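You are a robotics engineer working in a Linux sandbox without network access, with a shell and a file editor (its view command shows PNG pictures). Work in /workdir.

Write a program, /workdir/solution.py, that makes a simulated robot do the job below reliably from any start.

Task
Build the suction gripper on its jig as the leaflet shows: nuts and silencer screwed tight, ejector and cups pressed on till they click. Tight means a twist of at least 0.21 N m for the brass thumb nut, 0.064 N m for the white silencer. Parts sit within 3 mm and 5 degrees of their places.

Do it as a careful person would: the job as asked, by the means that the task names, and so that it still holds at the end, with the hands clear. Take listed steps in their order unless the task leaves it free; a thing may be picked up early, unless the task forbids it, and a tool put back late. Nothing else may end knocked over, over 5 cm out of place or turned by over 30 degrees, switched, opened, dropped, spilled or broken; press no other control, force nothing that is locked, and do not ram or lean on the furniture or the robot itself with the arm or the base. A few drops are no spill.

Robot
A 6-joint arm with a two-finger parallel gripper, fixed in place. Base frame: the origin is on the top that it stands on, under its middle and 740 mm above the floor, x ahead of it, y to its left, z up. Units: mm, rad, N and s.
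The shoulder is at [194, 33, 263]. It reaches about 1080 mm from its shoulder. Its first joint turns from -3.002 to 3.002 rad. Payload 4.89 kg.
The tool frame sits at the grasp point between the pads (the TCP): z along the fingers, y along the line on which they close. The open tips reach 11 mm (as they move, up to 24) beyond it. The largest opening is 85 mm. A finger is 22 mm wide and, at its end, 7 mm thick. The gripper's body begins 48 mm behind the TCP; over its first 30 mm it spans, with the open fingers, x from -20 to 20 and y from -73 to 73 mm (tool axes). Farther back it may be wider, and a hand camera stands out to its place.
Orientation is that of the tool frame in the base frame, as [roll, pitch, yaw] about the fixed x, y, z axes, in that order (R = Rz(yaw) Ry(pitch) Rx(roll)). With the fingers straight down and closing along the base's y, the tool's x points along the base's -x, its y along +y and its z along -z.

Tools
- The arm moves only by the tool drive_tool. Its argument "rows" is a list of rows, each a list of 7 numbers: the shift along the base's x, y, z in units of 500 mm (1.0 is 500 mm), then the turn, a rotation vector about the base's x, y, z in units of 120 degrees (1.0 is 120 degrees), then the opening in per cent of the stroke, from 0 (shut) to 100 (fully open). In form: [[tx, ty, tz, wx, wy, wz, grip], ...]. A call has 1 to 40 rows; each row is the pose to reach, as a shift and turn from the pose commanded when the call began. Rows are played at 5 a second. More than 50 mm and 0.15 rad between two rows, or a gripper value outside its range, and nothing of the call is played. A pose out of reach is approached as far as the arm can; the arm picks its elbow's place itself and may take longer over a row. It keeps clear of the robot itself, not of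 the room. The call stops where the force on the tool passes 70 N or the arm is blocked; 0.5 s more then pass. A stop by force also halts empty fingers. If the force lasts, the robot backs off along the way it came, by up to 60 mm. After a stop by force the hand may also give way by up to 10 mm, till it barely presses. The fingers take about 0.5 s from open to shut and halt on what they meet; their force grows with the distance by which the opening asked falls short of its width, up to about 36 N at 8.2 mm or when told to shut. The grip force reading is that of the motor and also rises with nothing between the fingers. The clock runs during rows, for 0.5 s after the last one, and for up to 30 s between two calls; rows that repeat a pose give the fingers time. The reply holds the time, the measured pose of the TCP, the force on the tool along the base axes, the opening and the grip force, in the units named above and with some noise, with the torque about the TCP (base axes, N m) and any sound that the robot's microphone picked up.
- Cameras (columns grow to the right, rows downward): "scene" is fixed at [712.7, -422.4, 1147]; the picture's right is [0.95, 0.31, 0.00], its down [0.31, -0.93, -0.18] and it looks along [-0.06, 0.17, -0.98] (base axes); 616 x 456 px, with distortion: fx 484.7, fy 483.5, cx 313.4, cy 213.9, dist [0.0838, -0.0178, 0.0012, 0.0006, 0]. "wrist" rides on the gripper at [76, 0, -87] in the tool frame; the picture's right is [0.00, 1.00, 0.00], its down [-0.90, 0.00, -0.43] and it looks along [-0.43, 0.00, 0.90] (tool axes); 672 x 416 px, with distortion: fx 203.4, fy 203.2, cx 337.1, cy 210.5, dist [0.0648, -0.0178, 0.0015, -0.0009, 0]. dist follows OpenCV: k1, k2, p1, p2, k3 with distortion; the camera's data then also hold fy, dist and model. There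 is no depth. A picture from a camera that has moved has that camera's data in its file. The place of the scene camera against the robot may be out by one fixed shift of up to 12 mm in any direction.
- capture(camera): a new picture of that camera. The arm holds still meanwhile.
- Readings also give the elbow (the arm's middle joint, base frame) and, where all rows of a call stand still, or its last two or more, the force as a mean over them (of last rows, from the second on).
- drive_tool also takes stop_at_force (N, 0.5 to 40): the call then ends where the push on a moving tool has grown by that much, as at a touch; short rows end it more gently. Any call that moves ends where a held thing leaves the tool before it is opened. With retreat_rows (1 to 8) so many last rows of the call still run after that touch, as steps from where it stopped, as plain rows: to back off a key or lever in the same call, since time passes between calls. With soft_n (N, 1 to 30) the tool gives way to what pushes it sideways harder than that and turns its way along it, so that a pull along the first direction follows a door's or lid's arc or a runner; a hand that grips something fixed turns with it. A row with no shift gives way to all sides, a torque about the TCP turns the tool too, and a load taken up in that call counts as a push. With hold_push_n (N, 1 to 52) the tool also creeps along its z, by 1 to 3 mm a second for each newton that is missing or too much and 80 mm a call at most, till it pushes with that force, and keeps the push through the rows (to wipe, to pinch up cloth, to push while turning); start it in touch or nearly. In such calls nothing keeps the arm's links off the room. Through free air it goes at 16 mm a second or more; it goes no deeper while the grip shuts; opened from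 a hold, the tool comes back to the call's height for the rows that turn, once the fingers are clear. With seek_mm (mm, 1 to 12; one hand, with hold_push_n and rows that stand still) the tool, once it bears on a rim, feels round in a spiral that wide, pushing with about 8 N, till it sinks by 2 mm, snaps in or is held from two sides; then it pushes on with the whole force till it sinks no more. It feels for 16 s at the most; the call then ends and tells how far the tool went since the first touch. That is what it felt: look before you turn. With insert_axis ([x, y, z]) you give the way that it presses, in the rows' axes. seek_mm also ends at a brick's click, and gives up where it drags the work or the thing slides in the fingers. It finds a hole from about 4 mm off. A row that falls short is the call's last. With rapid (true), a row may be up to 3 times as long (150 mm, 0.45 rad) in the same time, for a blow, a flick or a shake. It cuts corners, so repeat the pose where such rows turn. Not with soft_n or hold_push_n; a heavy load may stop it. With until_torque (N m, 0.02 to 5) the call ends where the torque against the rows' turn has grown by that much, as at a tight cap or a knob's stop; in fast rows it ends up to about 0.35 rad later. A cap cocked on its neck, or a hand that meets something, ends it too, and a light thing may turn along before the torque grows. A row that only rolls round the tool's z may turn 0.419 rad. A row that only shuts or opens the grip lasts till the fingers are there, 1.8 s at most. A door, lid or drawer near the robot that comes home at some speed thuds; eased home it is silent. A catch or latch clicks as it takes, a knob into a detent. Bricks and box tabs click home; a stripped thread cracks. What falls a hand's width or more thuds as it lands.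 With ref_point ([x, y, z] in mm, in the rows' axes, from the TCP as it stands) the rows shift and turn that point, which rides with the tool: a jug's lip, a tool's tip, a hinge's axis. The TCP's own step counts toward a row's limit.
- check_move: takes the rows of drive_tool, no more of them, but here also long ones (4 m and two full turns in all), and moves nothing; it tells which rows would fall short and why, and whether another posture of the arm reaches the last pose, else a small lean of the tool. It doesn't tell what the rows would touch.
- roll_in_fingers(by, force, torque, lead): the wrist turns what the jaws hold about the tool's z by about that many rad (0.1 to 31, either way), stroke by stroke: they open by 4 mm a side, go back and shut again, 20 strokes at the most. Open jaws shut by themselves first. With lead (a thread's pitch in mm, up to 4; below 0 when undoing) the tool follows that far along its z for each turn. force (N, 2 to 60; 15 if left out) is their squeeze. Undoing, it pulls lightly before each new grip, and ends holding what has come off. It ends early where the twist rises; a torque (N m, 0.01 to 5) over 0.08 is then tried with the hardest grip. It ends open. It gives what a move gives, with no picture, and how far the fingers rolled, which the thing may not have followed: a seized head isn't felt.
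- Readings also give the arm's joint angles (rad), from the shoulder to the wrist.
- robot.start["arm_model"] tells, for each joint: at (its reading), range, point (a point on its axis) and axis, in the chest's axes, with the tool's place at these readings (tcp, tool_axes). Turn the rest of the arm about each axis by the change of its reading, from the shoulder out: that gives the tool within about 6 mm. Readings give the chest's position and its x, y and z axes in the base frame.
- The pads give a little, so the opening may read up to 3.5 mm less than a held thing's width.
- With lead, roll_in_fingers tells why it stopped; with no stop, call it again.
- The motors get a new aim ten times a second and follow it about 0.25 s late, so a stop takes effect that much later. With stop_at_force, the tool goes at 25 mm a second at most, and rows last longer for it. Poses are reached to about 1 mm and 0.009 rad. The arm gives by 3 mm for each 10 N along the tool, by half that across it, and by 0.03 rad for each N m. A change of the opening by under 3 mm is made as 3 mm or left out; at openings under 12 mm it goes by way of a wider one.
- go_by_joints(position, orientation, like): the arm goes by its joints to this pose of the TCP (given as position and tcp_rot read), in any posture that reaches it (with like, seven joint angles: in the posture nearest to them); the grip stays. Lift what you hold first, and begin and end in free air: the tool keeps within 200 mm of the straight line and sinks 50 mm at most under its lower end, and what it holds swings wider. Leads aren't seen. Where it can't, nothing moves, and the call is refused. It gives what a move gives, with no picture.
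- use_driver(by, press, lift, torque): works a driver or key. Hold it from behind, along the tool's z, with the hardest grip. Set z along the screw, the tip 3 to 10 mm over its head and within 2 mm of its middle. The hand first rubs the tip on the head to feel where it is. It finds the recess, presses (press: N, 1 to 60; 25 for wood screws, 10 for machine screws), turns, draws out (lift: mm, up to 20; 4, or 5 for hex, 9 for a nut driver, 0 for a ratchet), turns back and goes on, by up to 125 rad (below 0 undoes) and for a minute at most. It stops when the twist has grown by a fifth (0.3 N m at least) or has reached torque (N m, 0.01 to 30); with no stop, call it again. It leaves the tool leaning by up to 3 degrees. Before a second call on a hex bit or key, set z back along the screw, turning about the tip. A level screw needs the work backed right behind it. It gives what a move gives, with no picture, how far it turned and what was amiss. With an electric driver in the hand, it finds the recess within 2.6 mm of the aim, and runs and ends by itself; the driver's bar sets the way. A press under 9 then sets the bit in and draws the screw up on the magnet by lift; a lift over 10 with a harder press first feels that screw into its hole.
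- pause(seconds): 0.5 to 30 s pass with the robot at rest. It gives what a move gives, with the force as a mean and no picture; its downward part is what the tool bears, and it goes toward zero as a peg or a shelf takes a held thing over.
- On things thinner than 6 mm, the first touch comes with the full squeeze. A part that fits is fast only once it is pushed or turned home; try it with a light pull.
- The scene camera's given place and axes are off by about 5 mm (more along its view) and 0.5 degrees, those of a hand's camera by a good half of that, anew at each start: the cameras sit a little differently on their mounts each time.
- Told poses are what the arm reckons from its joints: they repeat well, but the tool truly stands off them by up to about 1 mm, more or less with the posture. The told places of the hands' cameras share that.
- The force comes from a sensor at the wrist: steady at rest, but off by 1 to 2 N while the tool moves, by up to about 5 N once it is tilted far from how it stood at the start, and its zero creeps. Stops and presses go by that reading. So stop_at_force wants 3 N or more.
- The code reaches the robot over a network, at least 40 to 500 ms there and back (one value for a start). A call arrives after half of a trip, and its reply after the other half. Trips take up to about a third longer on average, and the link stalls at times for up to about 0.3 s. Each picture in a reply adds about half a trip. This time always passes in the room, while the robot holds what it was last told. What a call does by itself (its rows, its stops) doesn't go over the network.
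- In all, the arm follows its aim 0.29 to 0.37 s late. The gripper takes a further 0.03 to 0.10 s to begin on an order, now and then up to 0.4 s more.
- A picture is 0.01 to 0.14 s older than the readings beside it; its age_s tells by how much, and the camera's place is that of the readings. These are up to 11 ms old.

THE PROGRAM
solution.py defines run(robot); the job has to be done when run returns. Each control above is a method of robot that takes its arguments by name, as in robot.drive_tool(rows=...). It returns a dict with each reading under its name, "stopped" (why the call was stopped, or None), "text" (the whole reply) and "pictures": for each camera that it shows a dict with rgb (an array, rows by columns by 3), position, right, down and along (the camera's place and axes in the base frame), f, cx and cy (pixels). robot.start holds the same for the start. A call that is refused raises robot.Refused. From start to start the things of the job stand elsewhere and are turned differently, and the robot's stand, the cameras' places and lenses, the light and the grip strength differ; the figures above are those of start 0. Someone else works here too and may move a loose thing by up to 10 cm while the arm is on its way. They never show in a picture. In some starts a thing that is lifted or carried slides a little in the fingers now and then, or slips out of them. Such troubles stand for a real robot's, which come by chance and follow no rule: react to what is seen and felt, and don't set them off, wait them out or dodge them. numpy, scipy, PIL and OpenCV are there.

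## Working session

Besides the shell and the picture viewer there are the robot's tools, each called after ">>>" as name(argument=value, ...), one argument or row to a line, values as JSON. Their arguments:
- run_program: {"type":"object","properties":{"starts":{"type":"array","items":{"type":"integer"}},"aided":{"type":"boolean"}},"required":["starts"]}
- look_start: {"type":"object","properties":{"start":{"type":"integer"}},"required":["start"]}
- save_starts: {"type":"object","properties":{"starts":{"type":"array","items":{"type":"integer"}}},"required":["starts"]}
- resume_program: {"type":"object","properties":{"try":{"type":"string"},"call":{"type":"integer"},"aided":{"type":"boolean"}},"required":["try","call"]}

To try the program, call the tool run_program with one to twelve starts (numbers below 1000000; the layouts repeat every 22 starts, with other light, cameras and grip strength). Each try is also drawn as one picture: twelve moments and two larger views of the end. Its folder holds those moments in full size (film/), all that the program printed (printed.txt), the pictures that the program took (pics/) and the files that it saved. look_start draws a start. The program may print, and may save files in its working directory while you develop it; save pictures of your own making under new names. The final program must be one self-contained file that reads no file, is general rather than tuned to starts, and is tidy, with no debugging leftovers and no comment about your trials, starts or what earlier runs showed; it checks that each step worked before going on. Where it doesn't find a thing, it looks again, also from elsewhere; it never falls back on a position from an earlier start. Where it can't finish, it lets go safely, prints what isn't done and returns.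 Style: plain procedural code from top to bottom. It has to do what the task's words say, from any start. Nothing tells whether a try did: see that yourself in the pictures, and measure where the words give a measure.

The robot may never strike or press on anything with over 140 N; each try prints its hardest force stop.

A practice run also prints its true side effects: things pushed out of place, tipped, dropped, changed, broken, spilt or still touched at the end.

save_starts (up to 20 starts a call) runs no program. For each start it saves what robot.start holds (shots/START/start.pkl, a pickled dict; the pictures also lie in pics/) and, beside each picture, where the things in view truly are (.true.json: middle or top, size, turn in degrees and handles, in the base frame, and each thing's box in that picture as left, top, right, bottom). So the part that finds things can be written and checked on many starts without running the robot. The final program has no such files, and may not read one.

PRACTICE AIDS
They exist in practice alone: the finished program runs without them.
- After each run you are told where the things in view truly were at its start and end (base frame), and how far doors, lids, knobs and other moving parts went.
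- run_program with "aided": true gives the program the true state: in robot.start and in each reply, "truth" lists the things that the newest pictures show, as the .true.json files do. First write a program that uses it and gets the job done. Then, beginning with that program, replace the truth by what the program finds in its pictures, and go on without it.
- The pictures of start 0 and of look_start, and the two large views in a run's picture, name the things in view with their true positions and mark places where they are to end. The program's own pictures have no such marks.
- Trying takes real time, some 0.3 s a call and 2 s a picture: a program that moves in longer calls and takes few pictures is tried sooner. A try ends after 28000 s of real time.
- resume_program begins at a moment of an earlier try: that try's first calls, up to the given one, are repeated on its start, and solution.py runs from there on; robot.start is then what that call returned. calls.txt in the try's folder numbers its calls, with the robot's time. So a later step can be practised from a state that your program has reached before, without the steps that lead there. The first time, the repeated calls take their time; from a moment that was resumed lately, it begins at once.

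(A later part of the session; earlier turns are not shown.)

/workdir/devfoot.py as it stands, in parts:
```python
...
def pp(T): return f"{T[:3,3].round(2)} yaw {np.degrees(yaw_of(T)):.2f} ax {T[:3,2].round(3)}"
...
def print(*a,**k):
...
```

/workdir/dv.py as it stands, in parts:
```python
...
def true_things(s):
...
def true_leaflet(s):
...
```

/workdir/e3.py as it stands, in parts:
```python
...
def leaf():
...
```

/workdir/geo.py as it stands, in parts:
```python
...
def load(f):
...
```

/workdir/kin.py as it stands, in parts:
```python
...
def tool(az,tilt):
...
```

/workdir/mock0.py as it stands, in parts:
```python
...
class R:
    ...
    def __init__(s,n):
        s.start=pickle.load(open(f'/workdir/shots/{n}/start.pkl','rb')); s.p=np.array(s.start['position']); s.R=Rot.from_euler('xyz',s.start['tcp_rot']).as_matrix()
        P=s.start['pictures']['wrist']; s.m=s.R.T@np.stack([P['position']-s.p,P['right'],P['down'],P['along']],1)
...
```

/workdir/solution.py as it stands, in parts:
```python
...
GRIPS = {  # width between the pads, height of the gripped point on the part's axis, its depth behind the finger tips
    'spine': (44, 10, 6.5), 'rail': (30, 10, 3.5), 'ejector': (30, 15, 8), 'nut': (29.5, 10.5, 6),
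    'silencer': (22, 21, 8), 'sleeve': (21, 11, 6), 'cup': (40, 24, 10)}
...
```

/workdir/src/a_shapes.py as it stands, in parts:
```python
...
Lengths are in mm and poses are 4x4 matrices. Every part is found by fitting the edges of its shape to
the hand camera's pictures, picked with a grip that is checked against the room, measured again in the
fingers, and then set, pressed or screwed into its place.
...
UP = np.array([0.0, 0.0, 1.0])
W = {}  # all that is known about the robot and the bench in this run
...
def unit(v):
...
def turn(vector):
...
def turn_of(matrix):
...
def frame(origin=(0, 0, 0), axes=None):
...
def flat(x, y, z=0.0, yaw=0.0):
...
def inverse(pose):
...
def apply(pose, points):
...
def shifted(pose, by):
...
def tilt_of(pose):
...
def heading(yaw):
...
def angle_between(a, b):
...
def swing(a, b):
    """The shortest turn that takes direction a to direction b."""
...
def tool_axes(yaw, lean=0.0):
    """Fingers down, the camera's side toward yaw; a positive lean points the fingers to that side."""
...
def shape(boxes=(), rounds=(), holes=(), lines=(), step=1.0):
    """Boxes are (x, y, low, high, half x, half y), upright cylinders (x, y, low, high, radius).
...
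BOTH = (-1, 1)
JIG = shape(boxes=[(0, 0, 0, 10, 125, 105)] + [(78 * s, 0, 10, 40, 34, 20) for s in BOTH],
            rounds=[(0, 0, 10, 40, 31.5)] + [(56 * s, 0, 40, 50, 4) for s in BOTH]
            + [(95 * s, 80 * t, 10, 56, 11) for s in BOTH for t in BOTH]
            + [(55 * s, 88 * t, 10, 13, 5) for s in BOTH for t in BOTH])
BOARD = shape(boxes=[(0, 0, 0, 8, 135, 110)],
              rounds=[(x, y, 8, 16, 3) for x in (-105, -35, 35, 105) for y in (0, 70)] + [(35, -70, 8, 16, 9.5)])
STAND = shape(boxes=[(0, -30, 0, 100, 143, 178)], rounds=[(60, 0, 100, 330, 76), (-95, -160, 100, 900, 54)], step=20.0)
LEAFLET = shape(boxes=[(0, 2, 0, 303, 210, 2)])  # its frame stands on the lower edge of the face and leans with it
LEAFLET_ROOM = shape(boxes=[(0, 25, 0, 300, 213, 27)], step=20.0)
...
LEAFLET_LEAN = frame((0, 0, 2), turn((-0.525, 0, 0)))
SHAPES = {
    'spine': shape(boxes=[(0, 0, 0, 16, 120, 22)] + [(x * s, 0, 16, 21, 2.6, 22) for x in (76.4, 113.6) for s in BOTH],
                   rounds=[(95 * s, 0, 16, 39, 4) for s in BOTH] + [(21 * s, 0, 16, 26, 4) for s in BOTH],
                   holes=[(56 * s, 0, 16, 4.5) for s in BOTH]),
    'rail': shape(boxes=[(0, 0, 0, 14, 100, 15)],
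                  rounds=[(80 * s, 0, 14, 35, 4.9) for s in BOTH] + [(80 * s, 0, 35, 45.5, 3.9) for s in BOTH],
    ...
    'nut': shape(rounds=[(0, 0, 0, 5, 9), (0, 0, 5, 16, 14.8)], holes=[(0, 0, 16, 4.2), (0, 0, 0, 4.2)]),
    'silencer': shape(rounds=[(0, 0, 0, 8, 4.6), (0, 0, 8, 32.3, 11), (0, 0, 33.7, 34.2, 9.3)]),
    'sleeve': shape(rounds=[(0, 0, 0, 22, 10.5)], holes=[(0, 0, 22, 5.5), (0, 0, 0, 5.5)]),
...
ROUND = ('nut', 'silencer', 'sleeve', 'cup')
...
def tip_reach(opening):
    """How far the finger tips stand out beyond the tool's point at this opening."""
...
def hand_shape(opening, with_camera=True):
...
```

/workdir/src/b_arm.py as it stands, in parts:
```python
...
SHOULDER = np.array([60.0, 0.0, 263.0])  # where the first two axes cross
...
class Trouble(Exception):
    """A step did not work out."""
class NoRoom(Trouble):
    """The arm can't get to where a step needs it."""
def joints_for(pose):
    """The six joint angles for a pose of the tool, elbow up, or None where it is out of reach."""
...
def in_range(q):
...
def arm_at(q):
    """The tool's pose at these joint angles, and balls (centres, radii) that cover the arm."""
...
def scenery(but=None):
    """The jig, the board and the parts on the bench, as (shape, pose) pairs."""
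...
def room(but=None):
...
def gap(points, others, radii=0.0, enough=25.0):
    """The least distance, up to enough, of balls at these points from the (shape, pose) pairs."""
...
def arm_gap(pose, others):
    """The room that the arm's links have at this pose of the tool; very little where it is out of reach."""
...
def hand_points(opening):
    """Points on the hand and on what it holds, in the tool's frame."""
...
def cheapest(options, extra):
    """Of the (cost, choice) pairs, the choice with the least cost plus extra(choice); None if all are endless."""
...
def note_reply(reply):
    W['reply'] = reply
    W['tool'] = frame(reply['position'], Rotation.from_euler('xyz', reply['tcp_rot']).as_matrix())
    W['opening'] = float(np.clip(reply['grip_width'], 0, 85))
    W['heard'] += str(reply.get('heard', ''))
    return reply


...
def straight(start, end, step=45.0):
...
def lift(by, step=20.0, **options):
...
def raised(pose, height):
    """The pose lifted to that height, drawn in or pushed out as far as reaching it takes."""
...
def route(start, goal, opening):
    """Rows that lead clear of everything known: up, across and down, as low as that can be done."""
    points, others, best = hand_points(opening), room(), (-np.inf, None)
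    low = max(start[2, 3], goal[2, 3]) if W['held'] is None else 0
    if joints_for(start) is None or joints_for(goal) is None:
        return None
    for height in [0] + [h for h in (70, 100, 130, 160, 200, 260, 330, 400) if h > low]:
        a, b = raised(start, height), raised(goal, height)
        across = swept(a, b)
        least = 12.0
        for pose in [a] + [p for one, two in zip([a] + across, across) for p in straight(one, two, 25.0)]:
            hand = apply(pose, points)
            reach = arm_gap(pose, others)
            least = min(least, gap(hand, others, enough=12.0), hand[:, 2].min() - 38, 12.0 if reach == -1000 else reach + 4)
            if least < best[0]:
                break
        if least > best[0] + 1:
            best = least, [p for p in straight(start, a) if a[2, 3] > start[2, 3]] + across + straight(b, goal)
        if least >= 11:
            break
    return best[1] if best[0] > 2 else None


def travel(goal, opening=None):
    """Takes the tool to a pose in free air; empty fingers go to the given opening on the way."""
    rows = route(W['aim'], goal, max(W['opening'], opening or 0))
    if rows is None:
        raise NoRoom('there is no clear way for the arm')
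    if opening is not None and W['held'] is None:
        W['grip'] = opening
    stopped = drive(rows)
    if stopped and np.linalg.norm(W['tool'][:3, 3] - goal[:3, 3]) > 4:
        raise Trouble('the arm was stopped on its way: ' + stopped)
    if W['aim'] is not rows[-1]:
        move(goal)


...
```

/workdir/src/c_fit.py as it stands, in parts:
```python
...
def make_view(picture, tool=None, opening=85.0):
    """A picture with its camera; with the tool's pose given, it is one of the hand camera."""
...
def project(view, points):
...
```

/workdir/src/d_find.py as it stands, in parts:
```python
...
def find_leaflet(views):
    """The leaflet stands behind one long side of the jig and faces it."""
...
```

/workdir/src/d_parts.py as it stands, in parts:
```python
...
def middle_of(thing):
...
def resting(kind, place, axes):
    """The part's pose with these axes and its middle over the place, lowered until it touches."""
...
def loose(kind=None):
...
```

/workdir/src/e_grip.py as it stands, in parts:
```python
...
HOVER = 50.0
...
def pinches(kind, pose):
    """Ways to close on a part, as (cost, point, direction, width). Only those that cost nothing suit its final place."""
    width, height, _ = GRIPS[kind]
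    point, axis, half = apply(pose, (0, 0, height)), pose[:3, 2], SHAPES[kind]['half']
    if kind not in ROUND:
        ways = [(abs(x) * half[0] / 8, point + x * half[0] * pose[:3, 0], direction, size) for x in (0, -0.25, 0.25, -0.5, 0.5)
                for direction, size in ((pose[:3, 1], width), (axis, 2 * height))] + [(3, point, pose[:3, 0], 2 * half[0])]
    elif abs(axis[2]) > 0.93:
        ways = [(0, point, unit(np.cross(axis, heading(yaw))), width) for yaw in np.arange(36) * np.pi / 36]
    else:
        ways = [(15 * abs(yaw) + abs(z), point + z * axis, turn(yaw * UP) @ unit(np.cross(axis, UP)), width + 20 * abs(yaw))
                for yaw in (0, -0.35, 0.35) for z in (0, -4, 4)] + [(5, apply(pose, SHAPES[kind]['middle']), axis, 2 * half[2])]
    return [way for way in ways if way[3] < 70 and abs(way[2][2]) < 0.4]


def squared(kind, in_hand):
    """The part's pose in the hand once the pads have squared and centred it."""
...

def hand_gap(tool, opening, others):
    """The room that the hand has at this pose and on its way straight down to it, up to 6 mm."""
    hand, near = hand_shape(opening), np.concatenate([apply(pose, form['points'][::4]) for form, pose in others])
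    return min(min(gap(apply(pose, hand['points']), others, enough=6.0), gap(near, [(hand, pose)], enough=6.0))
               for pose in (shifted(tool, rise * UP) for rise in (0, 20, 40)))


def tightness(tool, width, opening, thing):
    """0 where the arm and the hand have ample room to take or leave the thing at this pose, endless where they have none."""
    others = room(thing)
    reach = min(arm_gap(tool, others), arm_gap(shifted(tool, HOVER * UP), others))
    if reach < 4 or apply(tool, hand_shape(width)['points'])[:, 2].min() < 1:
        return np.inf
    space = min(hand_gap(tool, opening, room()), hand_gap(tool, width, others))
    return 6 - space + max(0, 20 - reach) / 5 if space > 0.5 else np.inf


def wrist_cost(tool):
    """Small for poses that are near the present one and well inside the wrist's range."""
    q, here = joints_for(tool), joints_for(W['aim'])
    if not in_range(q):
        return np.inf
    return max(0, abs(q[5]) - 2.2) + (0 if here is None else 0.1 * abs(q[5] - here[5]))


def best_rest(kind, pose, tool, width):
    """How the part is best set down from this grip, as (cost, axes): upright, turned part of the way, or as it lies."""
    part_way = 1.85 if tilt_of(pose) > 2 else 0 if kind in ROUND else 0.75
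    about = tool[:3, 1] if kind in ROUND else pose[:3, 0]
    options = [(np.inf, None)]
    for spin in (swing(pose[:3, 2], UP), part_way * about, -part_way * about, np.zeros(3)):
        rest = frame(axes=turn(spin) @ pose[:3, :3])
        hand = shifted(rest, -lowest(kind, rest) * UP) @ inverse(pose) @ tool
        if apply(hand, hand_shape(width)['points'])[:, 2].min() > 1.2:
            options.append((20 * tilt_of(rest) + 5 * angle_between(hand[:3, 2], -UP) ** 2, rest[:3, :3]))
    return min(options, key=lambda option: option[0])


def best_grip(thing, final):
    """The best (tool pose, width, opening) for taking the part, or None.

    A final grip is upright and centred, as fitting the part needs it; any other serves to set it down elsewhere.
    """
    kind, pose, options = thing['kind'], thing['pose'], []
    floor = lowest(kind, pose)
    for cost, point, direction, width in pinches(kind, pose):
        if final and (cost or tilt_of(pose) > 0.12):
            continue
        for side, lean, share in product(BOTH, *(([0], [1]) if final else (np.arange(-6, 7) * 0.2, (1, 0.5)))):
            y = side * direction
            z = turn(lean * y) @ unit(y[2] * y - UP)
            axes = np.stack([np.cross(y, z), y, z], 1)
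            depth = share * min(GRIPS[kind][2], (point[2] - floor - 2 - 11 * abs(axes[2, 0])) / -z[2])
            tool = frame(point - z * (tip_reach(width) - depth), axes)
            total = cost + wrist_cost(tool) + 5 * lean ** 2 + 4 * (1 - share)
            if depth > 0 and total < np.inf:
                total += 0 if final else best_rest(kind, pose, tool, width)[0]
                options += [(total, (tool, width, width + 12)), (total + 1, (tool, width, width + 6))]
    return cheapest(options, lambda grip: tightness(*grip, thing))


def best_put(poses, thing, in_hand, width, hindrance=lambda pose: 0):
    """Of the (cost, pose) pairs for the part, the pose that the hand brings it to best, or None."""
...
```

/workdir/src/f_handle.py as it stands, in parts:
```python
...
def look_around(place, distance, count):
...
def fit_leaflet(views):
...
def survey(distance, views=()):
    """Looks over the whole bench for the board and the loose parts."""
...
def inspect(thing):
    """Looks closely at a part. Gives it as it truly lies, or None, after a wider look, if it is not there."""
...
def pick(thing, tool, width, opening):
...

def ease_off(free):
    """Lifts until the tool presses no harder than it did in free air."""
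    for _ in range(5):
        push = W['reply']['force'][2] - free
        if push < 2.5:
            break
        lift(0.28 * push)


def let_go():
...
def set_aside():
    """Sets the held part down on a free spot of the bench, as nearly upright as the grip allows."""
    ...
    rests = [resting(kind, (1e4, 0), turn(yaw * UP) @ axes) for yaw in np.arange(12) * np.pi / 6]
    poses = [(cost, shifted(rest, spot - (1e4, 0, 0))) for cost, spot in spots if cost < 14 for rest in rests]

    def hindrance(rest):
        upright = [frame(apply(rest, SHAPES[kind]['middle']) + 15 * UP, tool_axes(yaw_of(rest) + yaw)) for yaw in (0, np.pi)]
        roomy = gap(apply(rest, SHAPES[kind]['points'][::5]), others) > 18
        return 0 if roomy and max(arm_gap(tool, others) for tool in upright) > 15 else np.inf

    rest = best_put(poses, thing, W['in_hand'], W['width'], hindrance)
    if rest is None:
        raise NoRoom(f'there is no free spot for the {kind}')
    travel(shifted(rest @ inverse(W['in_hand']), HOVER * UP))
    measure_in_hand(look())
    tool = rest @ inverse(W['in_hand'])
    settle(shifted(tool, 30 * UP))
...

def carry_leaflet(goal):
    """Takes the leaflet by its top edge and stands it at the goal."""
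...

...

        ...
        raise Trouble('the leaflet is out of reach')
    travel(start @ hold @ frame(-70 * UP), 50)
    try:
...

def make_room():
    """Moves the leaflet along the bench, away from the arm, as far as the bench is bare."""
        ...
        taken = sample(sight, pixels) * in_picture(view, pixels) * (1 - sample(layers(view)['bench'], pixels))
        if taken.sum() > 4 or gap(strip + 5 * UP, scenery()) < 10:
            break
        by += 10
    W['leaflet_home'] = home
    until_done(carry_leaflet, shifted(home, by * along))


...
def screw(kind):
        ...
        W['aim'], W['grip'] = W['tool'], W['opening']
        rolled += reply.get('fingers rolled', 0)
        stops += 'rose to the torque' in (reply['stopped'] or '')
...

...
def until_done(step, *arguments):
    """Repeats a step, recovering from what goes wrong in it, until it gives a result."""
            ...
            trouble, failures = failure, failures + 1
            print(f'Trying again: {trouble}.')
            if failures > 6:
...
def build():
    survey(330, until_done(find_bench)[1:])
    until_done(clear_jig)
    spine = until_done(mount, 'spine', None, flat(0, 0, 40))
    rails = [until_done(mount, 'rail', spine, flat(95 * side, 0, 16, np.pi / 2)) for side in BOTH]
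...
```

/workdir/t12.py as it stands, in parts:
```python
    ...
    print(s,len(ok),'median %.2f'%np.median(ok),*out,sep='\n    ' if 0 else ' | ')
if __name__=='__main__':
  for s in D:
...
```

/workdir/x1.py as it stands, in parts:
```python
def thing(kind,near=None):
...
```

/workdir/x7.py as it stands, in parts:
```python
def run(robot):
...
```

```bash
cd /workdir && cat > mock.py <<'EOF'
from dv import *
import dv, os
G=dv.__dict__
JIGS={0:(601.5,-109.4),1:(500,-360),2:(645,-15),3:(500,-260),4:(550,-310),5:(550,-60),6:(535,110,45),7:(600,-160),8:(500,-255),9:(500,-360),10:(600,-55),11:(500,-360),12:(450,-310),13:(645,-110),14:(500,-360),15:(350,418,45),16:(450,-310),17:(545,-158),18:(550,-60),19:(620,170,45),20:(537.7,28,45),21:(600,45)}
rng=np.random.default_rng(0)
class R:
    Refused=ZeroDivisionError
    def __init__(s,n):
        s.start=pickle.load(open(f'/workdir/shots/{n}/start.pkl','rb')); s.T=frame(s.start['position'],Rotation.from_euler('xyz',s.start['tcp_rot']).as_matrix()); s.aim=s.T
        s.m=inverse(s.T)@make_view(s.start['pictures']['wrist'])['told']
        j=JIGS[n]; s.jig=flat(j[0],j[1],0,np.radians(j[2]) if len(j)>2 else 0); s.board=s.jig@flat(305,-40.5); s.leaf=true_leaflet(n)
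        if s.leaf is None: s.leaf=s.jig@flat(20,200)
        s.things=true_things(n); s.held=None; s.w=85.; s.calls=0; s.pics=0; s.rows=0; s.ev=[]; s.F=0; s.hit=set(); s.leafheld=None
    def reply(s,stopped=None,**k):
        s.calls+=1
        return dict(position=s.T[:3,3].round(1).tolist(),tcp_rot=Rotation.from_matrix(s.T[:3,:3]).as_euler('xyz').round(3).tolist(),text='',stopped=stopped,grip_width=s.w,finger_force=30. if s.held or s.leafheld is not None else 0.,force=[0,0,0],**k)
    def stop_height(s,p,force):
        k=s.held['kind']; sp=s.jig@flat(0,0,40)
        goals={'spine':[(0,0,0)],'rail':[(95*a,0,16) for a in BOTH],'nut':[(95*a,0,30) for a in BOTH],'ejector':[(0,0,16)],'silencer':[(0,0,34)],'sleeve':[(95*a,80*b,30) for a in BOTH for b in BOTH],'cup':[(95*a,80*b,52) for a in BOTH for b in BOTH]}[k]
        for g in apply(sp,goals):
            d=np.linalg.norm(g[:2]-p[:2,3])
            if d<6 and p[2,3]>g[2]-3 and tilt_of(p)<.1: return g[2]+(FITS[k][0] if d>0.8 and p[2,3]>g[2]+FITS[k][0]-1.6 else 0 if force>20 else FITS[k][1])
        return resting(k,apply(p,SHAPES[k]['middle']),p[:3,:3])[2,3]
    def drive_tool(s,rows,stop_at_force=None):
        assert 1<=len(rows)<=40; base=s.aim; prev=base; stopped=None; k={}
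        for r in rows:
            s.rows+=1
            T=frame(base[:3,3]+500*np.array(r[:3]),turn(np.radians(120)*np.array(r[3:6]))@base[:3,:3]); d=inverse(prev)@T
            assert np.linalg.norm(d[:3,3])<=50 and np.linalg.norm(turn_of(d[:3,:3]))<=.15,(d,len(rows)); prev=T
            q=joints_for(T)
            if q is None or (q<(-2.96,-.6,.035,-1.15,0,-3.05)).any() or (q>(2.96,1.95,2.86,4.76,2.96,3.05)).any(): s.hit.add('range')
            else:
                _,c,rad=arm_at(q)
                if gap(c,[(LEAFLET,s.leaf@LEAFLET_LEAN)],rad)<0: s.hit.add('arm-leaflet')
            if s.held:
                p=T@s.ih; h=s.stop_height(p,stop_at_force or 0) if T[2,3]<s.T[2,3]-.01 else -99
                if p[2,3]<h:
                    T=shifted(T,(h-p[2,3])*UP); stopped='force'
                    if (stop_at_force or 0)>20: k['heard']='snap'
                s.held['pose']=T@s.ih
            if s.leafheld is not None:
                s.leaf=T@s.leafheld
                if s.leaf[2,3]<-.5: T=shifted(T,-s.leaf[2,3]*UP); s.leaf=T@s.leafheld; stopped='force'
            s.T=s.aim=T; want=r[6]*.85
            if s.leafheld is not None:
                if want>10: s.leafheld=None; s.w=want; s.ev.append('leaflet->%s'%(inverse(s.jig)@s.leaf)[:2,3].round())
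            elif s.held:
                if want>s.w+3: s.release(); s.w=want
            elif want<s.w-8 and (want==0 or want==32) and len(rows)==3:
                t=min(s.things,key=lambda t:np.linalg.norm(middle_of(t)-apply(T,(0,0,15))))
                if T[2,3]>200: s.leafheld=inverse(T)@s.leaf; s.w=3.; continue
                s.held=t; s.ih=squared(t['kind'],inverse(T)@t['pose']); s.w=np.ptp(apply(s.ih,SHAPES[t['kind']]['points'])[:,1])-1 if t['kind'] in ROUND or abs(s.ih[1,2])<.5 else 2*GRIPS[t['kind']][1]
                if t['kind']=='cup': s.w=36
                s.note=f"{t['kind']}({np.linalg.norm(middle_of(t)[:2]-(60,0)):.0f} T{np.degrees(tilt_of(t['pose'])):.0f} L{np.degrees(angle_between(T[:3,2],-UP)):.0f}"
            else: s.w=want
            if T[2,3]<200 and gap(apply(T,hand_shape(round(s.w))['points']),[(JIG,s.jig),(LEAFLET,s.leaf@LEAFLET_LEAN)]+[(SHAPES[t['kind']],t['pose']) for t in s.things if t is not s.held])<-1: s.hit.add(f'hand@{s.calls}')
            if stopped: break
        return s.reply(stopped,**k)
    def release(s):
        t=s.held; s.held=None; tl=tilt_of(t['pose'])
        if t['pose'][2,3]<35:
            s.ev.append(s.note+f"->T{np.degrees(tl):.0f} L{np.degrees(angle_between(s.T[:3,2],-UP)):.0f})")
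            if 0.5<tl and t['kind']=='cup':
                a=t['pose'][:3,2]; t['pose']=resting('cup',middle_of(t),turn(swing(UP,a)*0.94/tl))
        else: t['fixed']=True
    def roll_in_fingers(s,by,lead,torque):
        if s.held: t=s.held; t['pose']=shifted(t['pose'],-FITS[t['kind']][1]*UP); s.T=s.aim=shifted(s.T,-FITS[t['kind']][1]*UP); s.release(); s.w+=10
        return s.reply('the twist at the wrist rose to the torque asked for',**{'fingers rolled':19.})
    def capture(s,camera):
        s.pics+=1; a=s.T@s.m
        return {'pictures':{camera:dict(s.start['pictures'][camera],**(dict(position=a[:3,3],right=a[:3,0],down=a[:3,1],along=a[:3,2]) if camera=='wrist' else {}))}}
def near(kind,pose):
    c=[t for t in rb.things if t['kind']==kind and np.linalg.norm(middle_of(t)-apply(pose,SHAPES[kind]['middle']))<9]; return c[0] if c else None
def m_fit(form,pose,views,freedom,others=(),spreads=0,axes=0):
    if form is BOARD: return rb.board,.7
    if form is LEAFLET: return rb.leaf@LEAFLET_LEAN,.7
    k=[k for k in SHAPES if SHAPES[k] is form][0]; t=near(k,pose)
    if not t: return pose,0.
    return shifted(pose,middle_of(t)-apply(pose,form['middle'])+np.r_[rng.normal(0,.4,2),0]),.7
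def m_scan(views,centre,reach):
    within=lambda t:(np.abs(apply(inverse(centre),middle_of(t))[:2])<reach).all()
    W['things']=[t for t in W['things'] if t['placed'] or t is W['held'] or not within(t)]+[dict(kind=t['kind'],pose=t['pose'],score=rng.uniform(.5,.7),placed=False) for t in rb.things if within(t) and not t.get('fixed') and t is not rb.held]
def m_layers(view):
    im=np.ones(view['image'].shape[:2],np.float32); P=project(view,apply(rb.jig,list(product((560,760),(230,430),(0,90)))))
    cv2.fillConvexPoly(im,cv2.convexHull(np.int32(P[P[:,0]>-90])),0); return {'bench':im}
G.update(fit=m_fit,scan=m_scan,colour_at=lambda k,p,v,o:0.7*bool(near(k,p)),find_jig=lambda v:(rb.jig,1),search=lambda *a:(rb.jig,1),find_board=lambda v:(rb.board,1),find_leaflet=lambda v:(rb.leaf,1),calibrate=lambda v:True,note_bench_tone=lambda v:0,layers=m_layers)
if __name__=='__main__':
  for n in map(int,sys.argv[1:]):
    rb=R(n); t=time.time(); G['print']=lambda *a:rb.ev.append('['+' '.join(map(str,a)).replace('Trying again: ','')+']'); run(rb)
    print(n,'%.0fs'%(time.time()-t),rb.calls,rb.pics,rb.rows,rb.hit or '',*rb.ev,flush=True)
EOF
timeout 550 python3 mock.py 11 0
```

```text
11 31s 445 118 1888  nut(555 T0 L0->T0 L0) silencer(667 T90 L0->T90 L0) nut(479 T0 L0->T0 L0) ejector(355 T0 L11->T0 L11) silencer(778 T90 L46->T0 L44) sleeve(949 T0 L11->T0 L11) [The gripper is built.]
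0 28s 423 113 1831  rail(267 T0 L11->T0 L11) nut(646 T16 L20->T0 L10) ejector(180 T0 L34->T0 L34) silencer(797 T90 L34->T0 L56) sleeve(1005 T0 L23->T0 L23) [The gripper is built.]
```

```bash
cd /workdir && export OMP_NUM_THREADS=1 OPENBLAS_NUM_THREADS=1; (timeout 560 python3 mock.py 1 2 3 4 5 6 7 8 9 10 > /tmp/ma.txt 2>&1 &) ; timeout 560 python3 mock.py 12 13 14 15 16 17 18 19 20 21 > /tmp/mb.txt 2>&1; sleep 20; cat /tmp/ma.txt /tmp/mb.txt | cut -c1-900
```

```text
Traceback (most recent call last):
  File "/workdir/mock.py", line 89, in <module>
    rb=R(n); t=time.time(); G['print']=lambda *a:rb.ev.append('['+' '.join(map(str,a)).replace('Trying again: ','')+']'); run(rb)
                                                                                                                          ~~~^^^^
  File "/workdir/src/f_handle.py", line 420, in run
    stage()
    ~~~~~^^
  File "/workdir/src/f_handle.py", line 402, in build
    until_done(mount, kind, rail, flat(80 * end, 0, height))
    ~~~~~~~~~~^^^^^^^^^^^^^^^^^^^^^^^^^^^^^^^^^^^^^^^^^^^^^^
  File "/workdir/src/f_handle.py", line 353, in until_done
    result = step(*arguments)
  File "/workdir/src/f_handle.py", line 387, in mount
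    return move_aside(thing)
  File "/workdir/src/f_handle.py", line 173, in move_aside
    set_aside()
    ~~~~~~~~~^^
  File "/workdir/src/f_handle.py", line 154, in set_aside
    travel(shifted(rest @ inverse(W['in_hand']), HOVER * UP))
    ~~~~~~^^^^^^^^^^^^^^^^^^^^^^^^^^^^^^^^^^^^^^^^^^^^^^^^^^^
  File "/workdir/src/b_arm.py", line 229, in travel
    stopped = drive(rows)
  File "/workdir/src/b_arm.py", line 136, in drive
    reply = note_reply(W['robot'].drive_tool(rows=np.array(rows).tolist(), **options))
                       ~~~~~~~~~~~~~~~~~~~~~^^^^^^^^^^^^^^^^^^^^^^^^^^^^^^^^^^^^^^^^^
  File "/workdir/mock.py", line 29, in drive_tool
    assert np.linalg.norm(d[:3,3])<=50 and np.linalg.norm(turn_of(d[:3,:3]))<=.15,(d,len(rows)); prev=T
           ^^^^^^^^^^^^^^^^^^^^^^^^^^^^^^^^^^^^^^^^^^^^^^^^^^^^^^^^^^^^^^^^^^^^^^
AssertionError: (array([[  1.  ,  -0.  ,   0.  ,  58.91],
       [  0.  ,   1.  ,  -0.  , -12.59],
       [ -0.  ,   0.  ,   1.  , -12.4 ],
       [  0.  ,   0.  ,   0.  ,   1.  ]]), 4)
12 31s 447 117 2010  nut(426 T0 L0->T0 L0) [there is no clear way for the arm.] leaflet->[141. 171.] rail(279 T0 L11->T0 L11) ejector(239 T0 L46->T0 L46) silencer(680 T90 L34->T0 L56) leaflet->[  1. 171.] [The gripper is built.]
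13 21s 304 93 1435  sleeve(681 T0 L0->T0 L0) sleeve(667 T0 L0->T0 L0) nut(1040 T0 L34->T0 L34) ejector(246 T0 L11->T0 L11) [there is no room to grip the silencer.] [the leaflet is out of reach.] [the leaflet is out of reach.] [the leaflet is out of reach.] [the leaflet is out of reach.] [the leaflet is out of reach.] [the leaflet is out of reach.] [the leaflet is out of reach.] [the leaflet is out of reach.] [there is no room to grip the silencer.] [there is no room to grip the silencer.] [there is no room to grip the silencer.] [there is no room to grip the silencer.] [there is no room to grip the silencer.] [Giving up: there is no room to grip the silencer.] leaflet->[ 18. 235.] [Not fitted: 1 x silencer, 4 x sleeve, 4 x cup.]
14 33s 506 133 2230  cup(526 T0 L0->T0 L0) nut(948 T0 L11->T0 L11) nut(857 T46 L11->T0 L35) silencer(844 T90 L34->T0 L56) sleeve(925 T0 L11->T0 L11) sleeve(682 T90 L0->T90 L0) sleeve(386 T90 L46->T0 L44) cup(928 T0 L11->T0 L11) cup(715 T0 L11->T0 L11) [The gripper is built.]
15 143s 132 48 688  [there is no room to grip the sleeve.] [the leaflet is out of reach.] [the leaflet is out of reach.] [the leaflet is out of reach.] [the leaflet is out of reach.] [the leaflet is out of reach.] [the leaflet is out of reach.] [the leaflet is out of reach.] [the leaflet is out of reach.] cup(622 T0 L0->T0 L0) [there is no room to grip the sleeve.] [there is no room to grip the sleeve.] [there is no room to grip the sleeve.] [there is no room to grip the sleeve.] [there is no room to grip the sleeve.] [Giving up: there is no room to grip the sleeve.] leaflet->[ 89. 230.] [Not fitted: 1 x spine, 2 x rail, 2 x nut, 1 x ejector, 1 x silencer, 4 x sleeve, 4 x cup.]
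16 12s 46 24 202  [there is no free spot for the cup.] [there is no free spot for the cup.] [there is no free spot for the cup.] [there is no free spot for the cup.] [there is no free spot for the cup.] [there is no free spot for the cup.] [there is no free spot for the cup.] [Giving up: there is no free spot for the cup.] [Giving up: there is no free spot for the cup.] [Not fitted: 1 x spine, 2 x rail, 2 x nut, 1 x ejector, 1 x silencer, 4 x sleeve, 4 x cup.]
17 20s 399 108 1740  rail(256 T0 L11->T0 L11) nut(971 T0 L11->T0 L11) ejector(137 T0 L34->T0 L34) silencer(688 T90 L46->T0 L44) [The gripper is built.]
18 59s 459 127 2055  ejector(273 T0 L11->T0 L11) silencer(938 T90 L46->T0 L44) sleeve(940 T0 L11->T0 L11) cup(844 T180 L34->T74 L72) cup(627 T54 L11->T0 L42) [the fingers did not close on the cup.] [the fingers did not close on the cup.] [the fingers did not close on the cup.] [the fingers did not close on the cup.] [the fingers did not close on the cup.] [the fingers did not close on the cup.] [the fingers did not close on the cup.] [the fingers did not close on the cup.] [Giving up: the fingers did not close on the cup.] [Not fitted: 2 x cup.]
19 39s 490 133 2099  cup(542 T0 L0->T0 L0) sleeve(728 T0 L11->T0 L11) nut(655 T0 L0->T0 L0) ejector(284 T0 L11->T0 L11) silencer(703 T90 L46->T0 L44) sleeve(611 T90 L34->T90 L34) sleeve(525 T90 L46->T0 L44) cup(948 T0 L11->T0 L11) cup(1057 T0 L46->T0 L46) [The gripper is built.]
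20 106s 166 54 847  cup(479 T0 L0->T0 L0) [there is no place to look from.] leaflet->[324. 227.] rail(277 T0 L11->T0 L11) [there is no room to grip the rail.] [there is no room to grip the rail.] [there is no room to grip the rail.] [there is no room to grip the rail.] [there is no room to grip the rail.] [there is no room to grip the rail.] [there is no room to grip the rail.] [Giving up: there is no room to grip the rail.] leaflet->[ 64. 227.] [Not fitted: 1 x rail, 2 x nut, 1 x ejector, 1 x silencer, 4 x sleeve, 4 x cup.]
21 34s 486 123 2124  cup(562 T0 L0->T0 L0) cup(478 T0 L0->T0 L0) ejector(165 T0 L34->T0 L34) silencer(701 T90 L11->T90 L11) silencer(303 T90 L46->T0 L44) sleeve(1027 T0 L34->T0 L34) cup(960 T0 L11->T0 L11) [The gripper is built.]
```

```bash
cd /workdir && python3 - <<'EOF'
p='mock.py'; s=open(p).read()
a=s.index('JIGS='); b=s.index('rng=')
s=s[:a]+"JIGS={0:(600,-110),1:(500,-360),2:(650,-10),3:(500,-260),4:(550,-310),5:(550,-60),6:(537.4,99,45),7:(600,-160),8:(500,-260),9:(500,-360),10:(600,-60),11:(500,-360),12:(450,-310),13:(650,-110),14:(500,-360),15:(360.6,417.2,45),16:(450,-310),17:(550,-160),18:(550,-60),19:(608.1,169.7,45),20:(537.7,28,45),21:(600,40)}\n"+s[b:]
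s=s.replace("(want==0 or want==32)","(want==0 or abs(want-32)<.01)")
open(p,'w').write(s)
p='src/b_arm.py'; s=open(p).read()
s=s.replace("best = least, [p for p in straight(start, a) if a[2, 3] > start[2, 3]] + across + straight(b, goal)","best = least, straight(start, a) + across + straight(b, goal)")
open(p,'w').write(s)
p='src/e_grip.py'; s=open(p).read()
s=s.replace("turn(yaw * UP) @ unit(np.cross(axis, UP)), width + 20 * abs(yaw))","turn(yaw * UP) @ unit(np.cross(axis, UP)), width)")
s=s.replace("options += [(total, (tool, width, width + 12)), (total + 1, (tool, width, width + 6))]","options += [(total + extra, (tool, width, width + spare)) for extra, spare in ((0, 12), (1, 6), (1, 18))]")
open(p,'w').write(s)
EOF
cat > m_dbg.py <<'EOF'
import mock,sys
from mock import *
def setup(n):
    rb=mock.rb=R(n); W.clear(); W.update(robot=rb,eye=np.eye(4),things=[],spots=[],held=None,grip=85.,width=0.,heard=''); note_reply(rb.start); W.update(aim=W['tool'],mount=rb.m,jig=rb.jig,board=rb.board,leaflet=rb.leaf)
    m_scan([],rb.jig,(2000,2000)); return rb
if __name__=='__main__':
  for n in range(22):
    rb=setup(n); out=[]
    for t in W['things']:
        g=gap(apply(t['pose'],SHAPES[t['kind']]['points']),room(t))
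        if g<-1: out.append(f"{t['kind']}{middle_of(t).round()} overlaps {g:.1f}")
        if best_grip(t,True) is None:
            g=best_grip(t,False)
            if g is None:
                L=W.pop('leaflet'); g=best_grip(t,False); W['leaflet']=L
                out.append(f"{t['kind']}{middle_of(t).round()} {'NONE' if g is None else 'leaflet'}")
    print(n,*out,sep=' | ',flush=True)
EOF
OMP_NUM_THREADS=1 timeout 570 python3 m_dbg.py
```

```text
0 | nut[706.   6.  10.] overlaps -3.2
1 | rail[ 198. -290.   23.] leaflet | sleeve[ 993. -466.   11.] leaflet
2 | nut[ 919. -167.   12.] overlaps -3.9
3 | rail[ 246. -212.   23.] leaflet | cup[1019. -287.   17.] leaflet
4 | spine[ 278. -471.   19.] leaflet | rail[ 275. -295.   23.] leaflet | sleeve[ 884. -527.   11.] leaflet | ejector[ 210. -330.   13.] leaflet
5 | spine[ 232. -224.   20.] overlaps -21.0
6
7 | sleeve[ 752. -254.   10.] NONE | cup[ 764. -207.   24.] overlaps -3.9
8 | nut[ 940. -178.    8.] overlaps -2.0 | nut[ 760. -297.   16.] overlaps -1.4
9 | sleeve[1039. -354.   11.] leaflet
10 | silencer[690. -98.  21.] NONE
11
12 | rail[ 271. -317.   23.] leaflet | rail[ 201. -241.   23.] leaflet | ejector[  38. -238.   13.] overlaps -2.8 | ejector[  38. -238.   13.] leaflet
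13 | silencer[1101. -132.   12.] overlaps -1.4 | silencer[1101. -132.   12.] NONE
14 | nut[ 743. -518.   12.] overlaps -4.0
15 | ejector[ 40. 177.  13.] overlaps -4.6
16 | spine[ 204. -496.   20.] leaflet | rail[ 253. -301.   23.] leaflet | sleeve[ 306. -342.   10.] leaflet | rail[ 179. -237.   23.] leaflet | cup[1002. -377.   17.] leaflet | ejector[  96. -280.   13.] leaflet
17
18
19
20 | rail[368. -44.  23.] leaflet | sleeve[985. 336.  11.] leaflet
21 | silencer[760. -30.  11.] overlaps -4.0
```

```bash
cd /workdir && python3 - <<'EOF'
p='src/e_grip.py'; s=open(p).read()
a=s.index("        ways = [(15 * abs(yaw)"); b=s.index("    return [way for way")
s=s[:a]+'''        across, ways = unit(np.cross(axis, UP)), []
        for skew, shift in product(np.arange(-4, 5) * 0.17, (0, -5, 5)):
            side, end = turn(skew * UP) @ across, turn(skew * UP) @ axis
            ways += [(25 * abs(skew) + abs(shift), point + shift * axis, side, width),
                     (25 * abs(skew) + abs(shift) + 5, apply(pose, SHAPES[kind]['middle']) + shift * across, end, 2 * half[2])]
'''+s[b:]
a=s.index("def hand_gap"); b=s.index("def wrist_cost")
s=s[:a]+'''def hand_gap(tool, opening, others):
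    """The room that the hand has at this pose and on its way straight down to it, up to 6 mm."""
    hand, least = hand_shape(opening), 6.0
    others = [(form, pose) for form, pose in others if np.linalg.norm(pose[:3, 3] - tool[:3, 3]) < 250 + 2 * form['half'].max()]
    for at in (shifted(tool, rise * UP) for rise in (0, 20, 40)):
        least = gap(apply(at, hand['points']), others, enough=least)
        for form, pose in others:
            if least < 0:
                return least
            least = gap(apply(pose, form['points'][::4]), [(hand, at)], enough=least)
    return least


def tightness(tool, width, opening, thing):
    """0 where the arm and the hand have ample room to take or leave the thing at this pose, endless where they have none."""
    others = room(thing)
    reach = min(arm_gap(tool, others), arm_gap(shifted(tool, HOVER * UP), others))
    if reach < 4 or apply(tool, hand_shape(width)['points'])[:, 2].min() < 1:
        return np.inf
    space = hand_gap(tool, opening, room())
    if space > 0.5:
        space = min(space, hand_gap(tool, width, others))
    return 6 - space + max(0, 20 - reach) / 5 + 8 * max(0, 2 - space) if space > 0.5 else np.inf


'''+s[b:]
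s=s.replace("(np.arange(-6, 7) * 0.2, (1, 0.5))","(np.arange(-6, 7) * 0.2, (1, 0.5, 0.2))").replace("+ 4 * (1 - share)","+ 2 / share")
open(p,'w').write(s)
EOF
cat > m_d2.py <<'EOF'
from m_dbg import *
for n,k,c in ((7,'sleeve',(752,-254)),(10,'silencer',(690,-98)),(13,'silencer',(1101,-132))):
    rb=setup(n); t=min(loose(k),key=lambda t:np.linalg.norm(middle_of(t)[:2]-c)); t0=time.time(); g=best_grip(t,False)
    print(n,pp(t['pose']),time.time()-t0,g and (pp(g[0]),g[1:],tightness(*g,t),g[0][:3,1],apply(g[0],(0,0,tip_reach(g[1])))))
EOF
OMP_NUM_THREADS=1 timeout 570 python3 m_d2.py
```

```text
7 [ 749.15 -243.37   10.  ] yaw 15.00 ax [ 0.26 -0.97  0.  ] 7.828764200210571 ('[ 743.12 -256.38   30.71] yaw -165.00 ax [ 0.19  0.05 -0.98]', (np.float64(22.0), np.float64(28.0)), np.float64(4.947337897445337), array([-0.26,  0.97, -0.  ]), array([ 747.75, -255.14,    7.06]))
10 [ 675.19 -106.55   21.  ] yaw -60.00 ax [0.87 0.5  0.  ] 7.69622015953064 ('[690.   -98.    36.26] yaw 100.52 ax [ 0.  0. -1.]', (np.float64(34.2), np.float64(46.2)), np.float64(3.319044213829617), array([0.98, 0.18, 0.  ]), array([690., -98.,  13.]))
13 [1103.96 -115.2    13.19] yaw -10.70 ax [-0.17 -0.98 -0.07] 0.9219295978546143 ('[1090.35 -133.85   27.09] yaw 175.63 ax [ 0.72  0.04 -0.69]', (np.float64(34.2), np.float64(46.2)), np.float64(8.41231617830122), array([0.  , 1.  , 0.07]), array([1107.04, -132.8 ,   10.92]))
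```

```bash
cd /workdir && python3 - <<'EOF'
p='src/f_handle.py'; s=open(p).read()
a=s.index("def carry_leaflet"); b=s.index("    travel(start @ hold @ frame(-70")
s=s[:a]+'''def leaflet_hold(path):
    """The tool's pose on the leaflet's top edge, in the leaflet's frame, that the arm can follow the path with, or None."""
    others = scenery() + [(STAND, np.eye(4))]

    def hindrance(hold):
        gaps = [arm_gap(pose @ hold @ frame(-back * UP), others + [(LEAFLET_ROOM, pose @ LEAFLET_LEAN)]) for pose in path for back in (0, 70)]
        return 0 if min(gaps) > 10 else np.inf

    holds = [LEAFLET_LEAN @ frame((x, 2, 296), turn(np.pi * heading(yaw))) for x in (0, -30, 30) for yaw in (0, np.pi / 2)]
    return cheapest([(abs(hold[0, 3]) / 10 + wrist_cost(path[0] @ hold), hold) for hold in holds], hindrance)


def carry_leaflet(goal):
    """Takes the leaflet by its top edge and stands it at the goal."""
    views = look_around(apply(W['leaflet'] @ LEAFLET_LEAN, (0, 0, 200)), 380, 2)
    if not fit_leaflet(views):
        W['leaflet'], _ = find_leaflet(views)
        raise Trouble('the leaflet is not where it was')
    start = W['leaflet']
    path = [shifted(pose, 8 * UP) for pose in [start] + straight(start, goal, 20.0)]
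    hold = leaflet_hold(path)
    if hold is None:
        raise Trouble('the leaflet is out of reach')
'''+s[b:]
s=s.replace('''        if taken.sum() > 4 or gap(strip + 5 * UP, scenery()) < 10:
            break
        by += 10
    W['leaflet_home'] = home
''','''        if taken.sum() > 4 or gap(strip + 5 * UP, scenery()) < 10 or leaflet_hold([home, shifted(home, (by + 30) * along)]) is None:
            break
        by += 10
    if by < 40:
        raise Trouble('the leaflet has nowhere to go')
    W['leaflet_home'] = home
''')
open(p,'w').write(s)
EOF
cat > m_d3.py <<'EOF'
from m_dbg import *
rb=setup(16); survey(330); print(len(W['spots']))
t=min(loose('cup'),key=lambda t:np.linalg.norm(middle_of(t)[:2]-(452,-179))); g=best_grip(t,False); print(pp(g[0]),g[1:]); pick(t,*g)
others=room()
for sp in W['spots'][::3]:
    gg=gap(sp[None]+5*UP,others,enough=90.)
    if gg>35: print(sp.round(),round(gg),[round(arm_gap(frame(sp+30*UP,tool_axes(y)),others)) for y in (0,np.pi)])
EOF
OMP_NUM_THREADS=1 timeout 570 python3 m_d3.py | head -50
```

```text
252
[ 452.   -179.     36.61] yaw 65.00 ax [ 0.  0. -1.] (40, 52)
[ 180. -430.    0.] 46 [-33, -33]
[ 210. -430.    0.] 43 [-38, -38]
[ 390. -460.    0.] 45 [-24, -24]
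[ 420. -490.    0.] 75 [-22, -22]
[ 480. -460.    0.] 45 [-11, -11]
[ 930. -370.    0.] 40 [-1000, -1000]
[ 960. -340.    0.] 41 [-1000, -1000]
```

```bash
cd /workdir && python3 - <<'EOF'
p='src/f_handle.py'; s=open(p).read()
s=s.replace('''    rest = best_put(poses, thing, W['in_hand'], W['width'], hindrance)
    if rest is None:
        raise NoRoom(f'there is no free spot for the {kind}')
''','''    rest = best_put(poses, thing, W['in_hand'], W['width'], hindrance)
    crowded = rest is None
    if crowded:
        rest = thing['pose']
''')
s=s.replace('''    ease_off(free)
    let_go()
    lift(HOVER)

''','''    ease_off(free)
    let_go()
    lift(HOVER)
    if crowded:
        raise NoRoom(f'there is no free spot for the {kind}')

''')
s=s.replace('''def make_room():''','''def leaflet_in_way():
    """Whether the arm would meet the leaflet over a corner of the jig or over one of the parts."""
    places = [apply(W['jig'], (95 * s, 80 * t, 70)) for s, t in product(BOTH, BOTH)] + [middle_of(t) for t in loose() if t['score'] > 0.3]
    for place in places:
        inward = np.arctan2(*(SHOULDER - place)[1::-1])
        tools = [frame(place + 20 * UP, tool_axes(inward, lean)) for lean in sorted(np.arange(-4, 5) * 0.2, key=abs)]
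        tools = [tool for tool in tools if in_range(joints_for(tool))]
        if tools and arm_gap(tools[0], [(LEAFLET_ROOM, W['leaflet'] @ LEAFLET_LEAN)]) < 0:
            return True
    return False


def make_room():''')
s=s.replace('''    until_done(clear_jig)
''','''    if leaflet_in_way():
        make_room()
        survey(330)
    until_done(clear_jig)
''')
open(p,'w').write(s)
p='src/b_arm.py'; s=open(p).read()
s=s.replace("raise Trouble('the arm was stopped on its way: ' + stopped)","raise (NoRoom if 'blocked' in stopped else Trouble)('the arm was stopped on its way: ' + stopped)")
open(p,'w').write(s)
EOF
export OMP_NUM_THREADS=1 OPENBLAS_NUM_THREADS=1; (timeout 570 python3 mock.py 1 2 3 4 5 6 7 8 9 10 > /tmp/ma.txt 2>&1 &) ; timeout 570 python3 mock.py 12 13 14 15 16 18 20 > /tmp/mb.txt 2>&1; sleep 100; cat /tmp/ma.txt /tmp/mb.txt | cut -c1-700
```

```text
1 29s 471 128 2259  leaflet->[284. 223.] nut(538 T0 L0->T0 L0) sleeve(584 T0 L0->T0 L0) silencer(752 T90 L23->T0 L67) sleeve(1043 T0 L34->T0 L34) cup(972 T0 L11->T0 L11) leaflet->[-36. 223.] [The gripper is built.]
2 28s 444 118 1977  silencer(652 T90 L46->T0 L44) rail(268 T0 L11->T0 L11) nut(875 T47 L0->T0 L47) nut(939 T0 L11->T0 L11) sleeve(960 T0 L11->T0 L11) cup(1044 T0 L34->T0 L34) [The gripper is built.]
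3 41s 523 143 2417  leaflet->[197. 172.] sleeve(569 T0 L0->T0 L0) sleeve(495 T0 L34->T0 L34) rail(282 T0 L11->T0 L11) ejector(281 T0 L11->T0 L11) silencer(884 T90 L0->T90 L0) silencer(900 T90 L11->T0 L79) sleeve(955 T0 L11->T0 L11) cup(1001 T0 L23->T0 L23) leaflet->[-13. 172.] [The gripper is built.]
4 35s 505 138 2313  leaflet->[240. 220.] sleeve(508 T0 L0->T0 L0) nut(592 T0 L0->T0 L0) cup(666 T0 L0->T0 L0) sleeve(672 T0 L0->T0 L0) silencer(792 T90 L34->T0 L56) sleeve(978 T0 L23->T0 L23) cup(949 T0 L11->T0 L11) leaflet->[-80. 220.] [The gripper is built.]
5 22s 451 113 2064  spine(282 T0 L11->T0 L11) rail(215 T0 L23->T0 L23) ejector(124 T0 L46->T0 L46) silencer(829 T90 L23->T0 L67) cup(988 T0 L23->T0 L23) [The gripper is built.]
6 22s 440 113 1967  nut(537 T0 L0->T0 L0) rail(268 T0 L11->T0 L11) rail(189 T0 L23->T0 L23) silencer(864 T90 L11->T0 L79) sleeve(945 T0 L23->T0 L23) [The gripper is built.]
7 42s 502 133 2265  cup(605 T0 L0->T0 L0) rail(279 T0 L11->T0 L11) ejector(167 T0 L34->T0 L34) silencer(1019 T90 L46->T0 L44) sleeve(737 T90 L0->T90 L0) sleeve(453 T90 L46->T0 L44) cup(734 T152 L46->T102 L60) cup(715 T54 L0->T0 L54) cup(982 T0 L23->T0 L23) [The gripper is built.]
8 19s 392 103 1792  rail(272 T0 L11->T0 L11) silencer(973 T90 L46->T0 L44) cup(938 T0 L11->T0 L11) [The gripper is built.]
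9 24s 481 128 2238  leaflet->[304. 218.] silencer(622 T90 L34->T0 L56) sleeve(662 T0 L0->T0 L0) sleeve(1003 T0 L23->T0 L23) sleeve(1041 T0 L34->T0 L34) cup(948 T0 L11->T0 L11) leaflet->[ 24. 218.] [The gripper is built.]
10 30s 477 123 2204  silencer(638 T90 L0->T90 L0) rail(278 T0 L11->T0 L11) ejector(188 T0 L23->T0 L23) silencer(785 T90 L23->T0 L67) sleeve(1032 T90 L34->T90 L34) sleeve(785 T90 L46->T0 L44) sleeve(417 T90 L46->T0 L44) [The gripper is built.]
12 27s 454 123 2124  leaflet->[141. 171.] nut(426 T0 L0->T0 L0) rail(279 T0 L11->T0 L11) ejector(239 T0 L46->T0 L46) silencer(680 T90 L34->T0 L56) leaflet->[  1. 171.] [The gripper is built.]
13 26s 447 118 1995  sleeve(681 T0 L0->T0 L0) sleeve(667 T0 L0->T0 L0) nut(1040 T0 L34->T0 L34) ejector(246 T0 L11->T0 L11) silencer(1049 T94 L46->T94 L46) silencer(461 T94 L46->T0 L48) [The gripper is built.]
14 36s 535 143 2555  leaflet->[330. 212.] cup(526 T0 L0->T0 L0) nut(857 T46 L0->T0 L46) nut(948 T0 L11->T0 L11) silencer(844 T90 L23->T0 L67) sleeve(925 T0 L11->T0 L11) sleeve(682 T90 L0->T90 L0) sleeve(386 T90 L46->T0 L44) cup(928 T0 L11->T0 L11) leaflet->[ 80. 212.] [The gripper is built.]
15 20s 217 64 1093  cup(622 T0 L0->T0 L0) sleeve(494 T0 L0->T0 L0) rail(250 T0 L23->T0 L23) [there is no clear way for the arm.] [the leaflet has nowhere to go.] [there is no clear way for the arm.] [the leaflet has nowhere to go.] [there is no clear way for the arm.] [the leaflet has nowhere to go.] [there is no clear way for the arm.] [Giving up: there is no clear way for the arm.] [Giving up: there is no clear way for the arm.] [Not fitted: 1 x ejector, 1 x silencer, 4 x sleeve, 4 x cup.]
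16 41s 537 143 2477  leaflet->[323. 193.] cup(552 T0 L0->T0 L0) sleeve(501 T0 L34->T0 L34) rail(265 T0 L11->T0 L11) ejector(282 T0 L11->T0 L11) silencer(756 T90 L46->T0 L44) sleeve(421 T90 L11->T90 L11) sleeve(318 T90 L46->T0 L44) cup(1015 T0 L23->T0 L23) leaflet->[ 13. 193.] [The gripper is built.]
18 25s 448 118 2013  ejector(273 T0 L11->T0 L11) silencer(938 T90 L46->T0 L44) sleeve(940 T0 L11->T0 L11) cup(653 T54 L23->T0 L75) cup(844 T180 L34->T74 L72) cup(835 T54 L23->T0 L31) [The gripper is built.]
20 33s 468 123 2244  leaflet->[324. 227.] cup(479 T0 L0->T0 L0) rail(277 T0 L11->T0 L11) silencer(789 T90 L46->T0 L44) sleeve(984 T0 L23->T0 L23) leaflet->[ 64. 227.] [The gripper is built.]
```

```bash
cd /workdir && sed -i 's/options.append((20 \* tilt_of(rest) + 5 \* angle_between(hand\[:3, 2\], -UP) \*\* 2, rest\[:3, :3\]))/lean = angle_between(hand[:3, 2], -UP)\n            options.append((20 * tilt_of(rest) + 5 * lean ** 2 + 100 * max(0, lean - 1.05), rest[:3, :3]))/' src/e_grip.py && cat > m_d3.py <<'EOF'
from m_dbg import *
rb=setup(15); survey(330)
t=loose('ejector')[0]
try:
    t=inspect(t); print('inspected',pp(W['tool']))
    g=best_grip(t,True) or best_grip(t,False); print(pp(g[0]),g[1:]); pick(t,*g); print('picked'); set_aside()
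except Trouble as e:
    import traceback; traceback.print_exc(limit=-3)
print(pp(W['aim']),joints_for(W['aim']),W['held'] is None)
P=hand_points(W['opening'])
for h in (0,70,100,130,160,200,260,330,400):
    a=raised(W['aim'],h); print(h,a[:3,3].round(),gap(apply(a,P),room()),apply(a,P)[:,2].min(),arm_gap(a,room()))
EOF
OMP_NUM_THREADS=1 timeout 570 python3 m_d3.py | head -50
```

```text
inspected [ 47.8 206.3  91.8] yaw 75.00 ax [-0.08 -0.29 -0.95]
[ 63.21 197.18  26.36] yaw -139.00 ax [-0.54 -0.47 -0.7 ] (30, 42)
[ 47.77 206.31  91.78] yaw 75.00 ax [-0.08 -0.28 -0.95] [ 1.04 -0.15  2.73  2.29  1.65  2.88] True
0 [ 48. 206.  92.] 25.0 77.84854428455691 27.850860763351648
70 [ 48. 206.  92.] 25.0 77.84854428455691 27.850860763351648
100 [ 48. 206. 100.] 25.0 86.07261174247328 21.878929887444485
130 [ 48. 206. 130.] 25.0 116.07261174247328 -29.442099650906172
160 [ 48. 206. 160.] 25.0 146.0726117424733 -67.34516886907122
200 [ 47. 221. 200.] 25.0 186.0726117424733 -77.9547148658288
260 [ 46. 236. 260.] 25.0 246.0726117424733 -91.5810035879985
330 [ 44. 266. 330.] 25.0 316.07261174247327 -80.42861847295177
400 [ 44. 266. 400.] 25.0 386.07261174247327 -84.77202659294116Traceback (most recent call last):
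  File "/workdir/m_d3.py", line 6, in <module>
    g=best_grip(t,True) or best_grip(t,False); print(pp(g[0]),g[1:]); pick(t,*g); print('picked'); set_aside()
                                                                      ~~~~^^^^^^
  File "/workdir/src/f_handle.py", line 94, in pick
    travel(shifted(tool, HOVER * UP), opening)
    ~~~~~~^^^^^^^^^^^^^^^^^^^^^^^^^^^^^^^^^^^^
  File "/workdir/src/b_arm.py", line 226, in travel
    raise NoRoom('there is no clear way for the arm')
dv.NoRoom: there is no clear way for the arm
```

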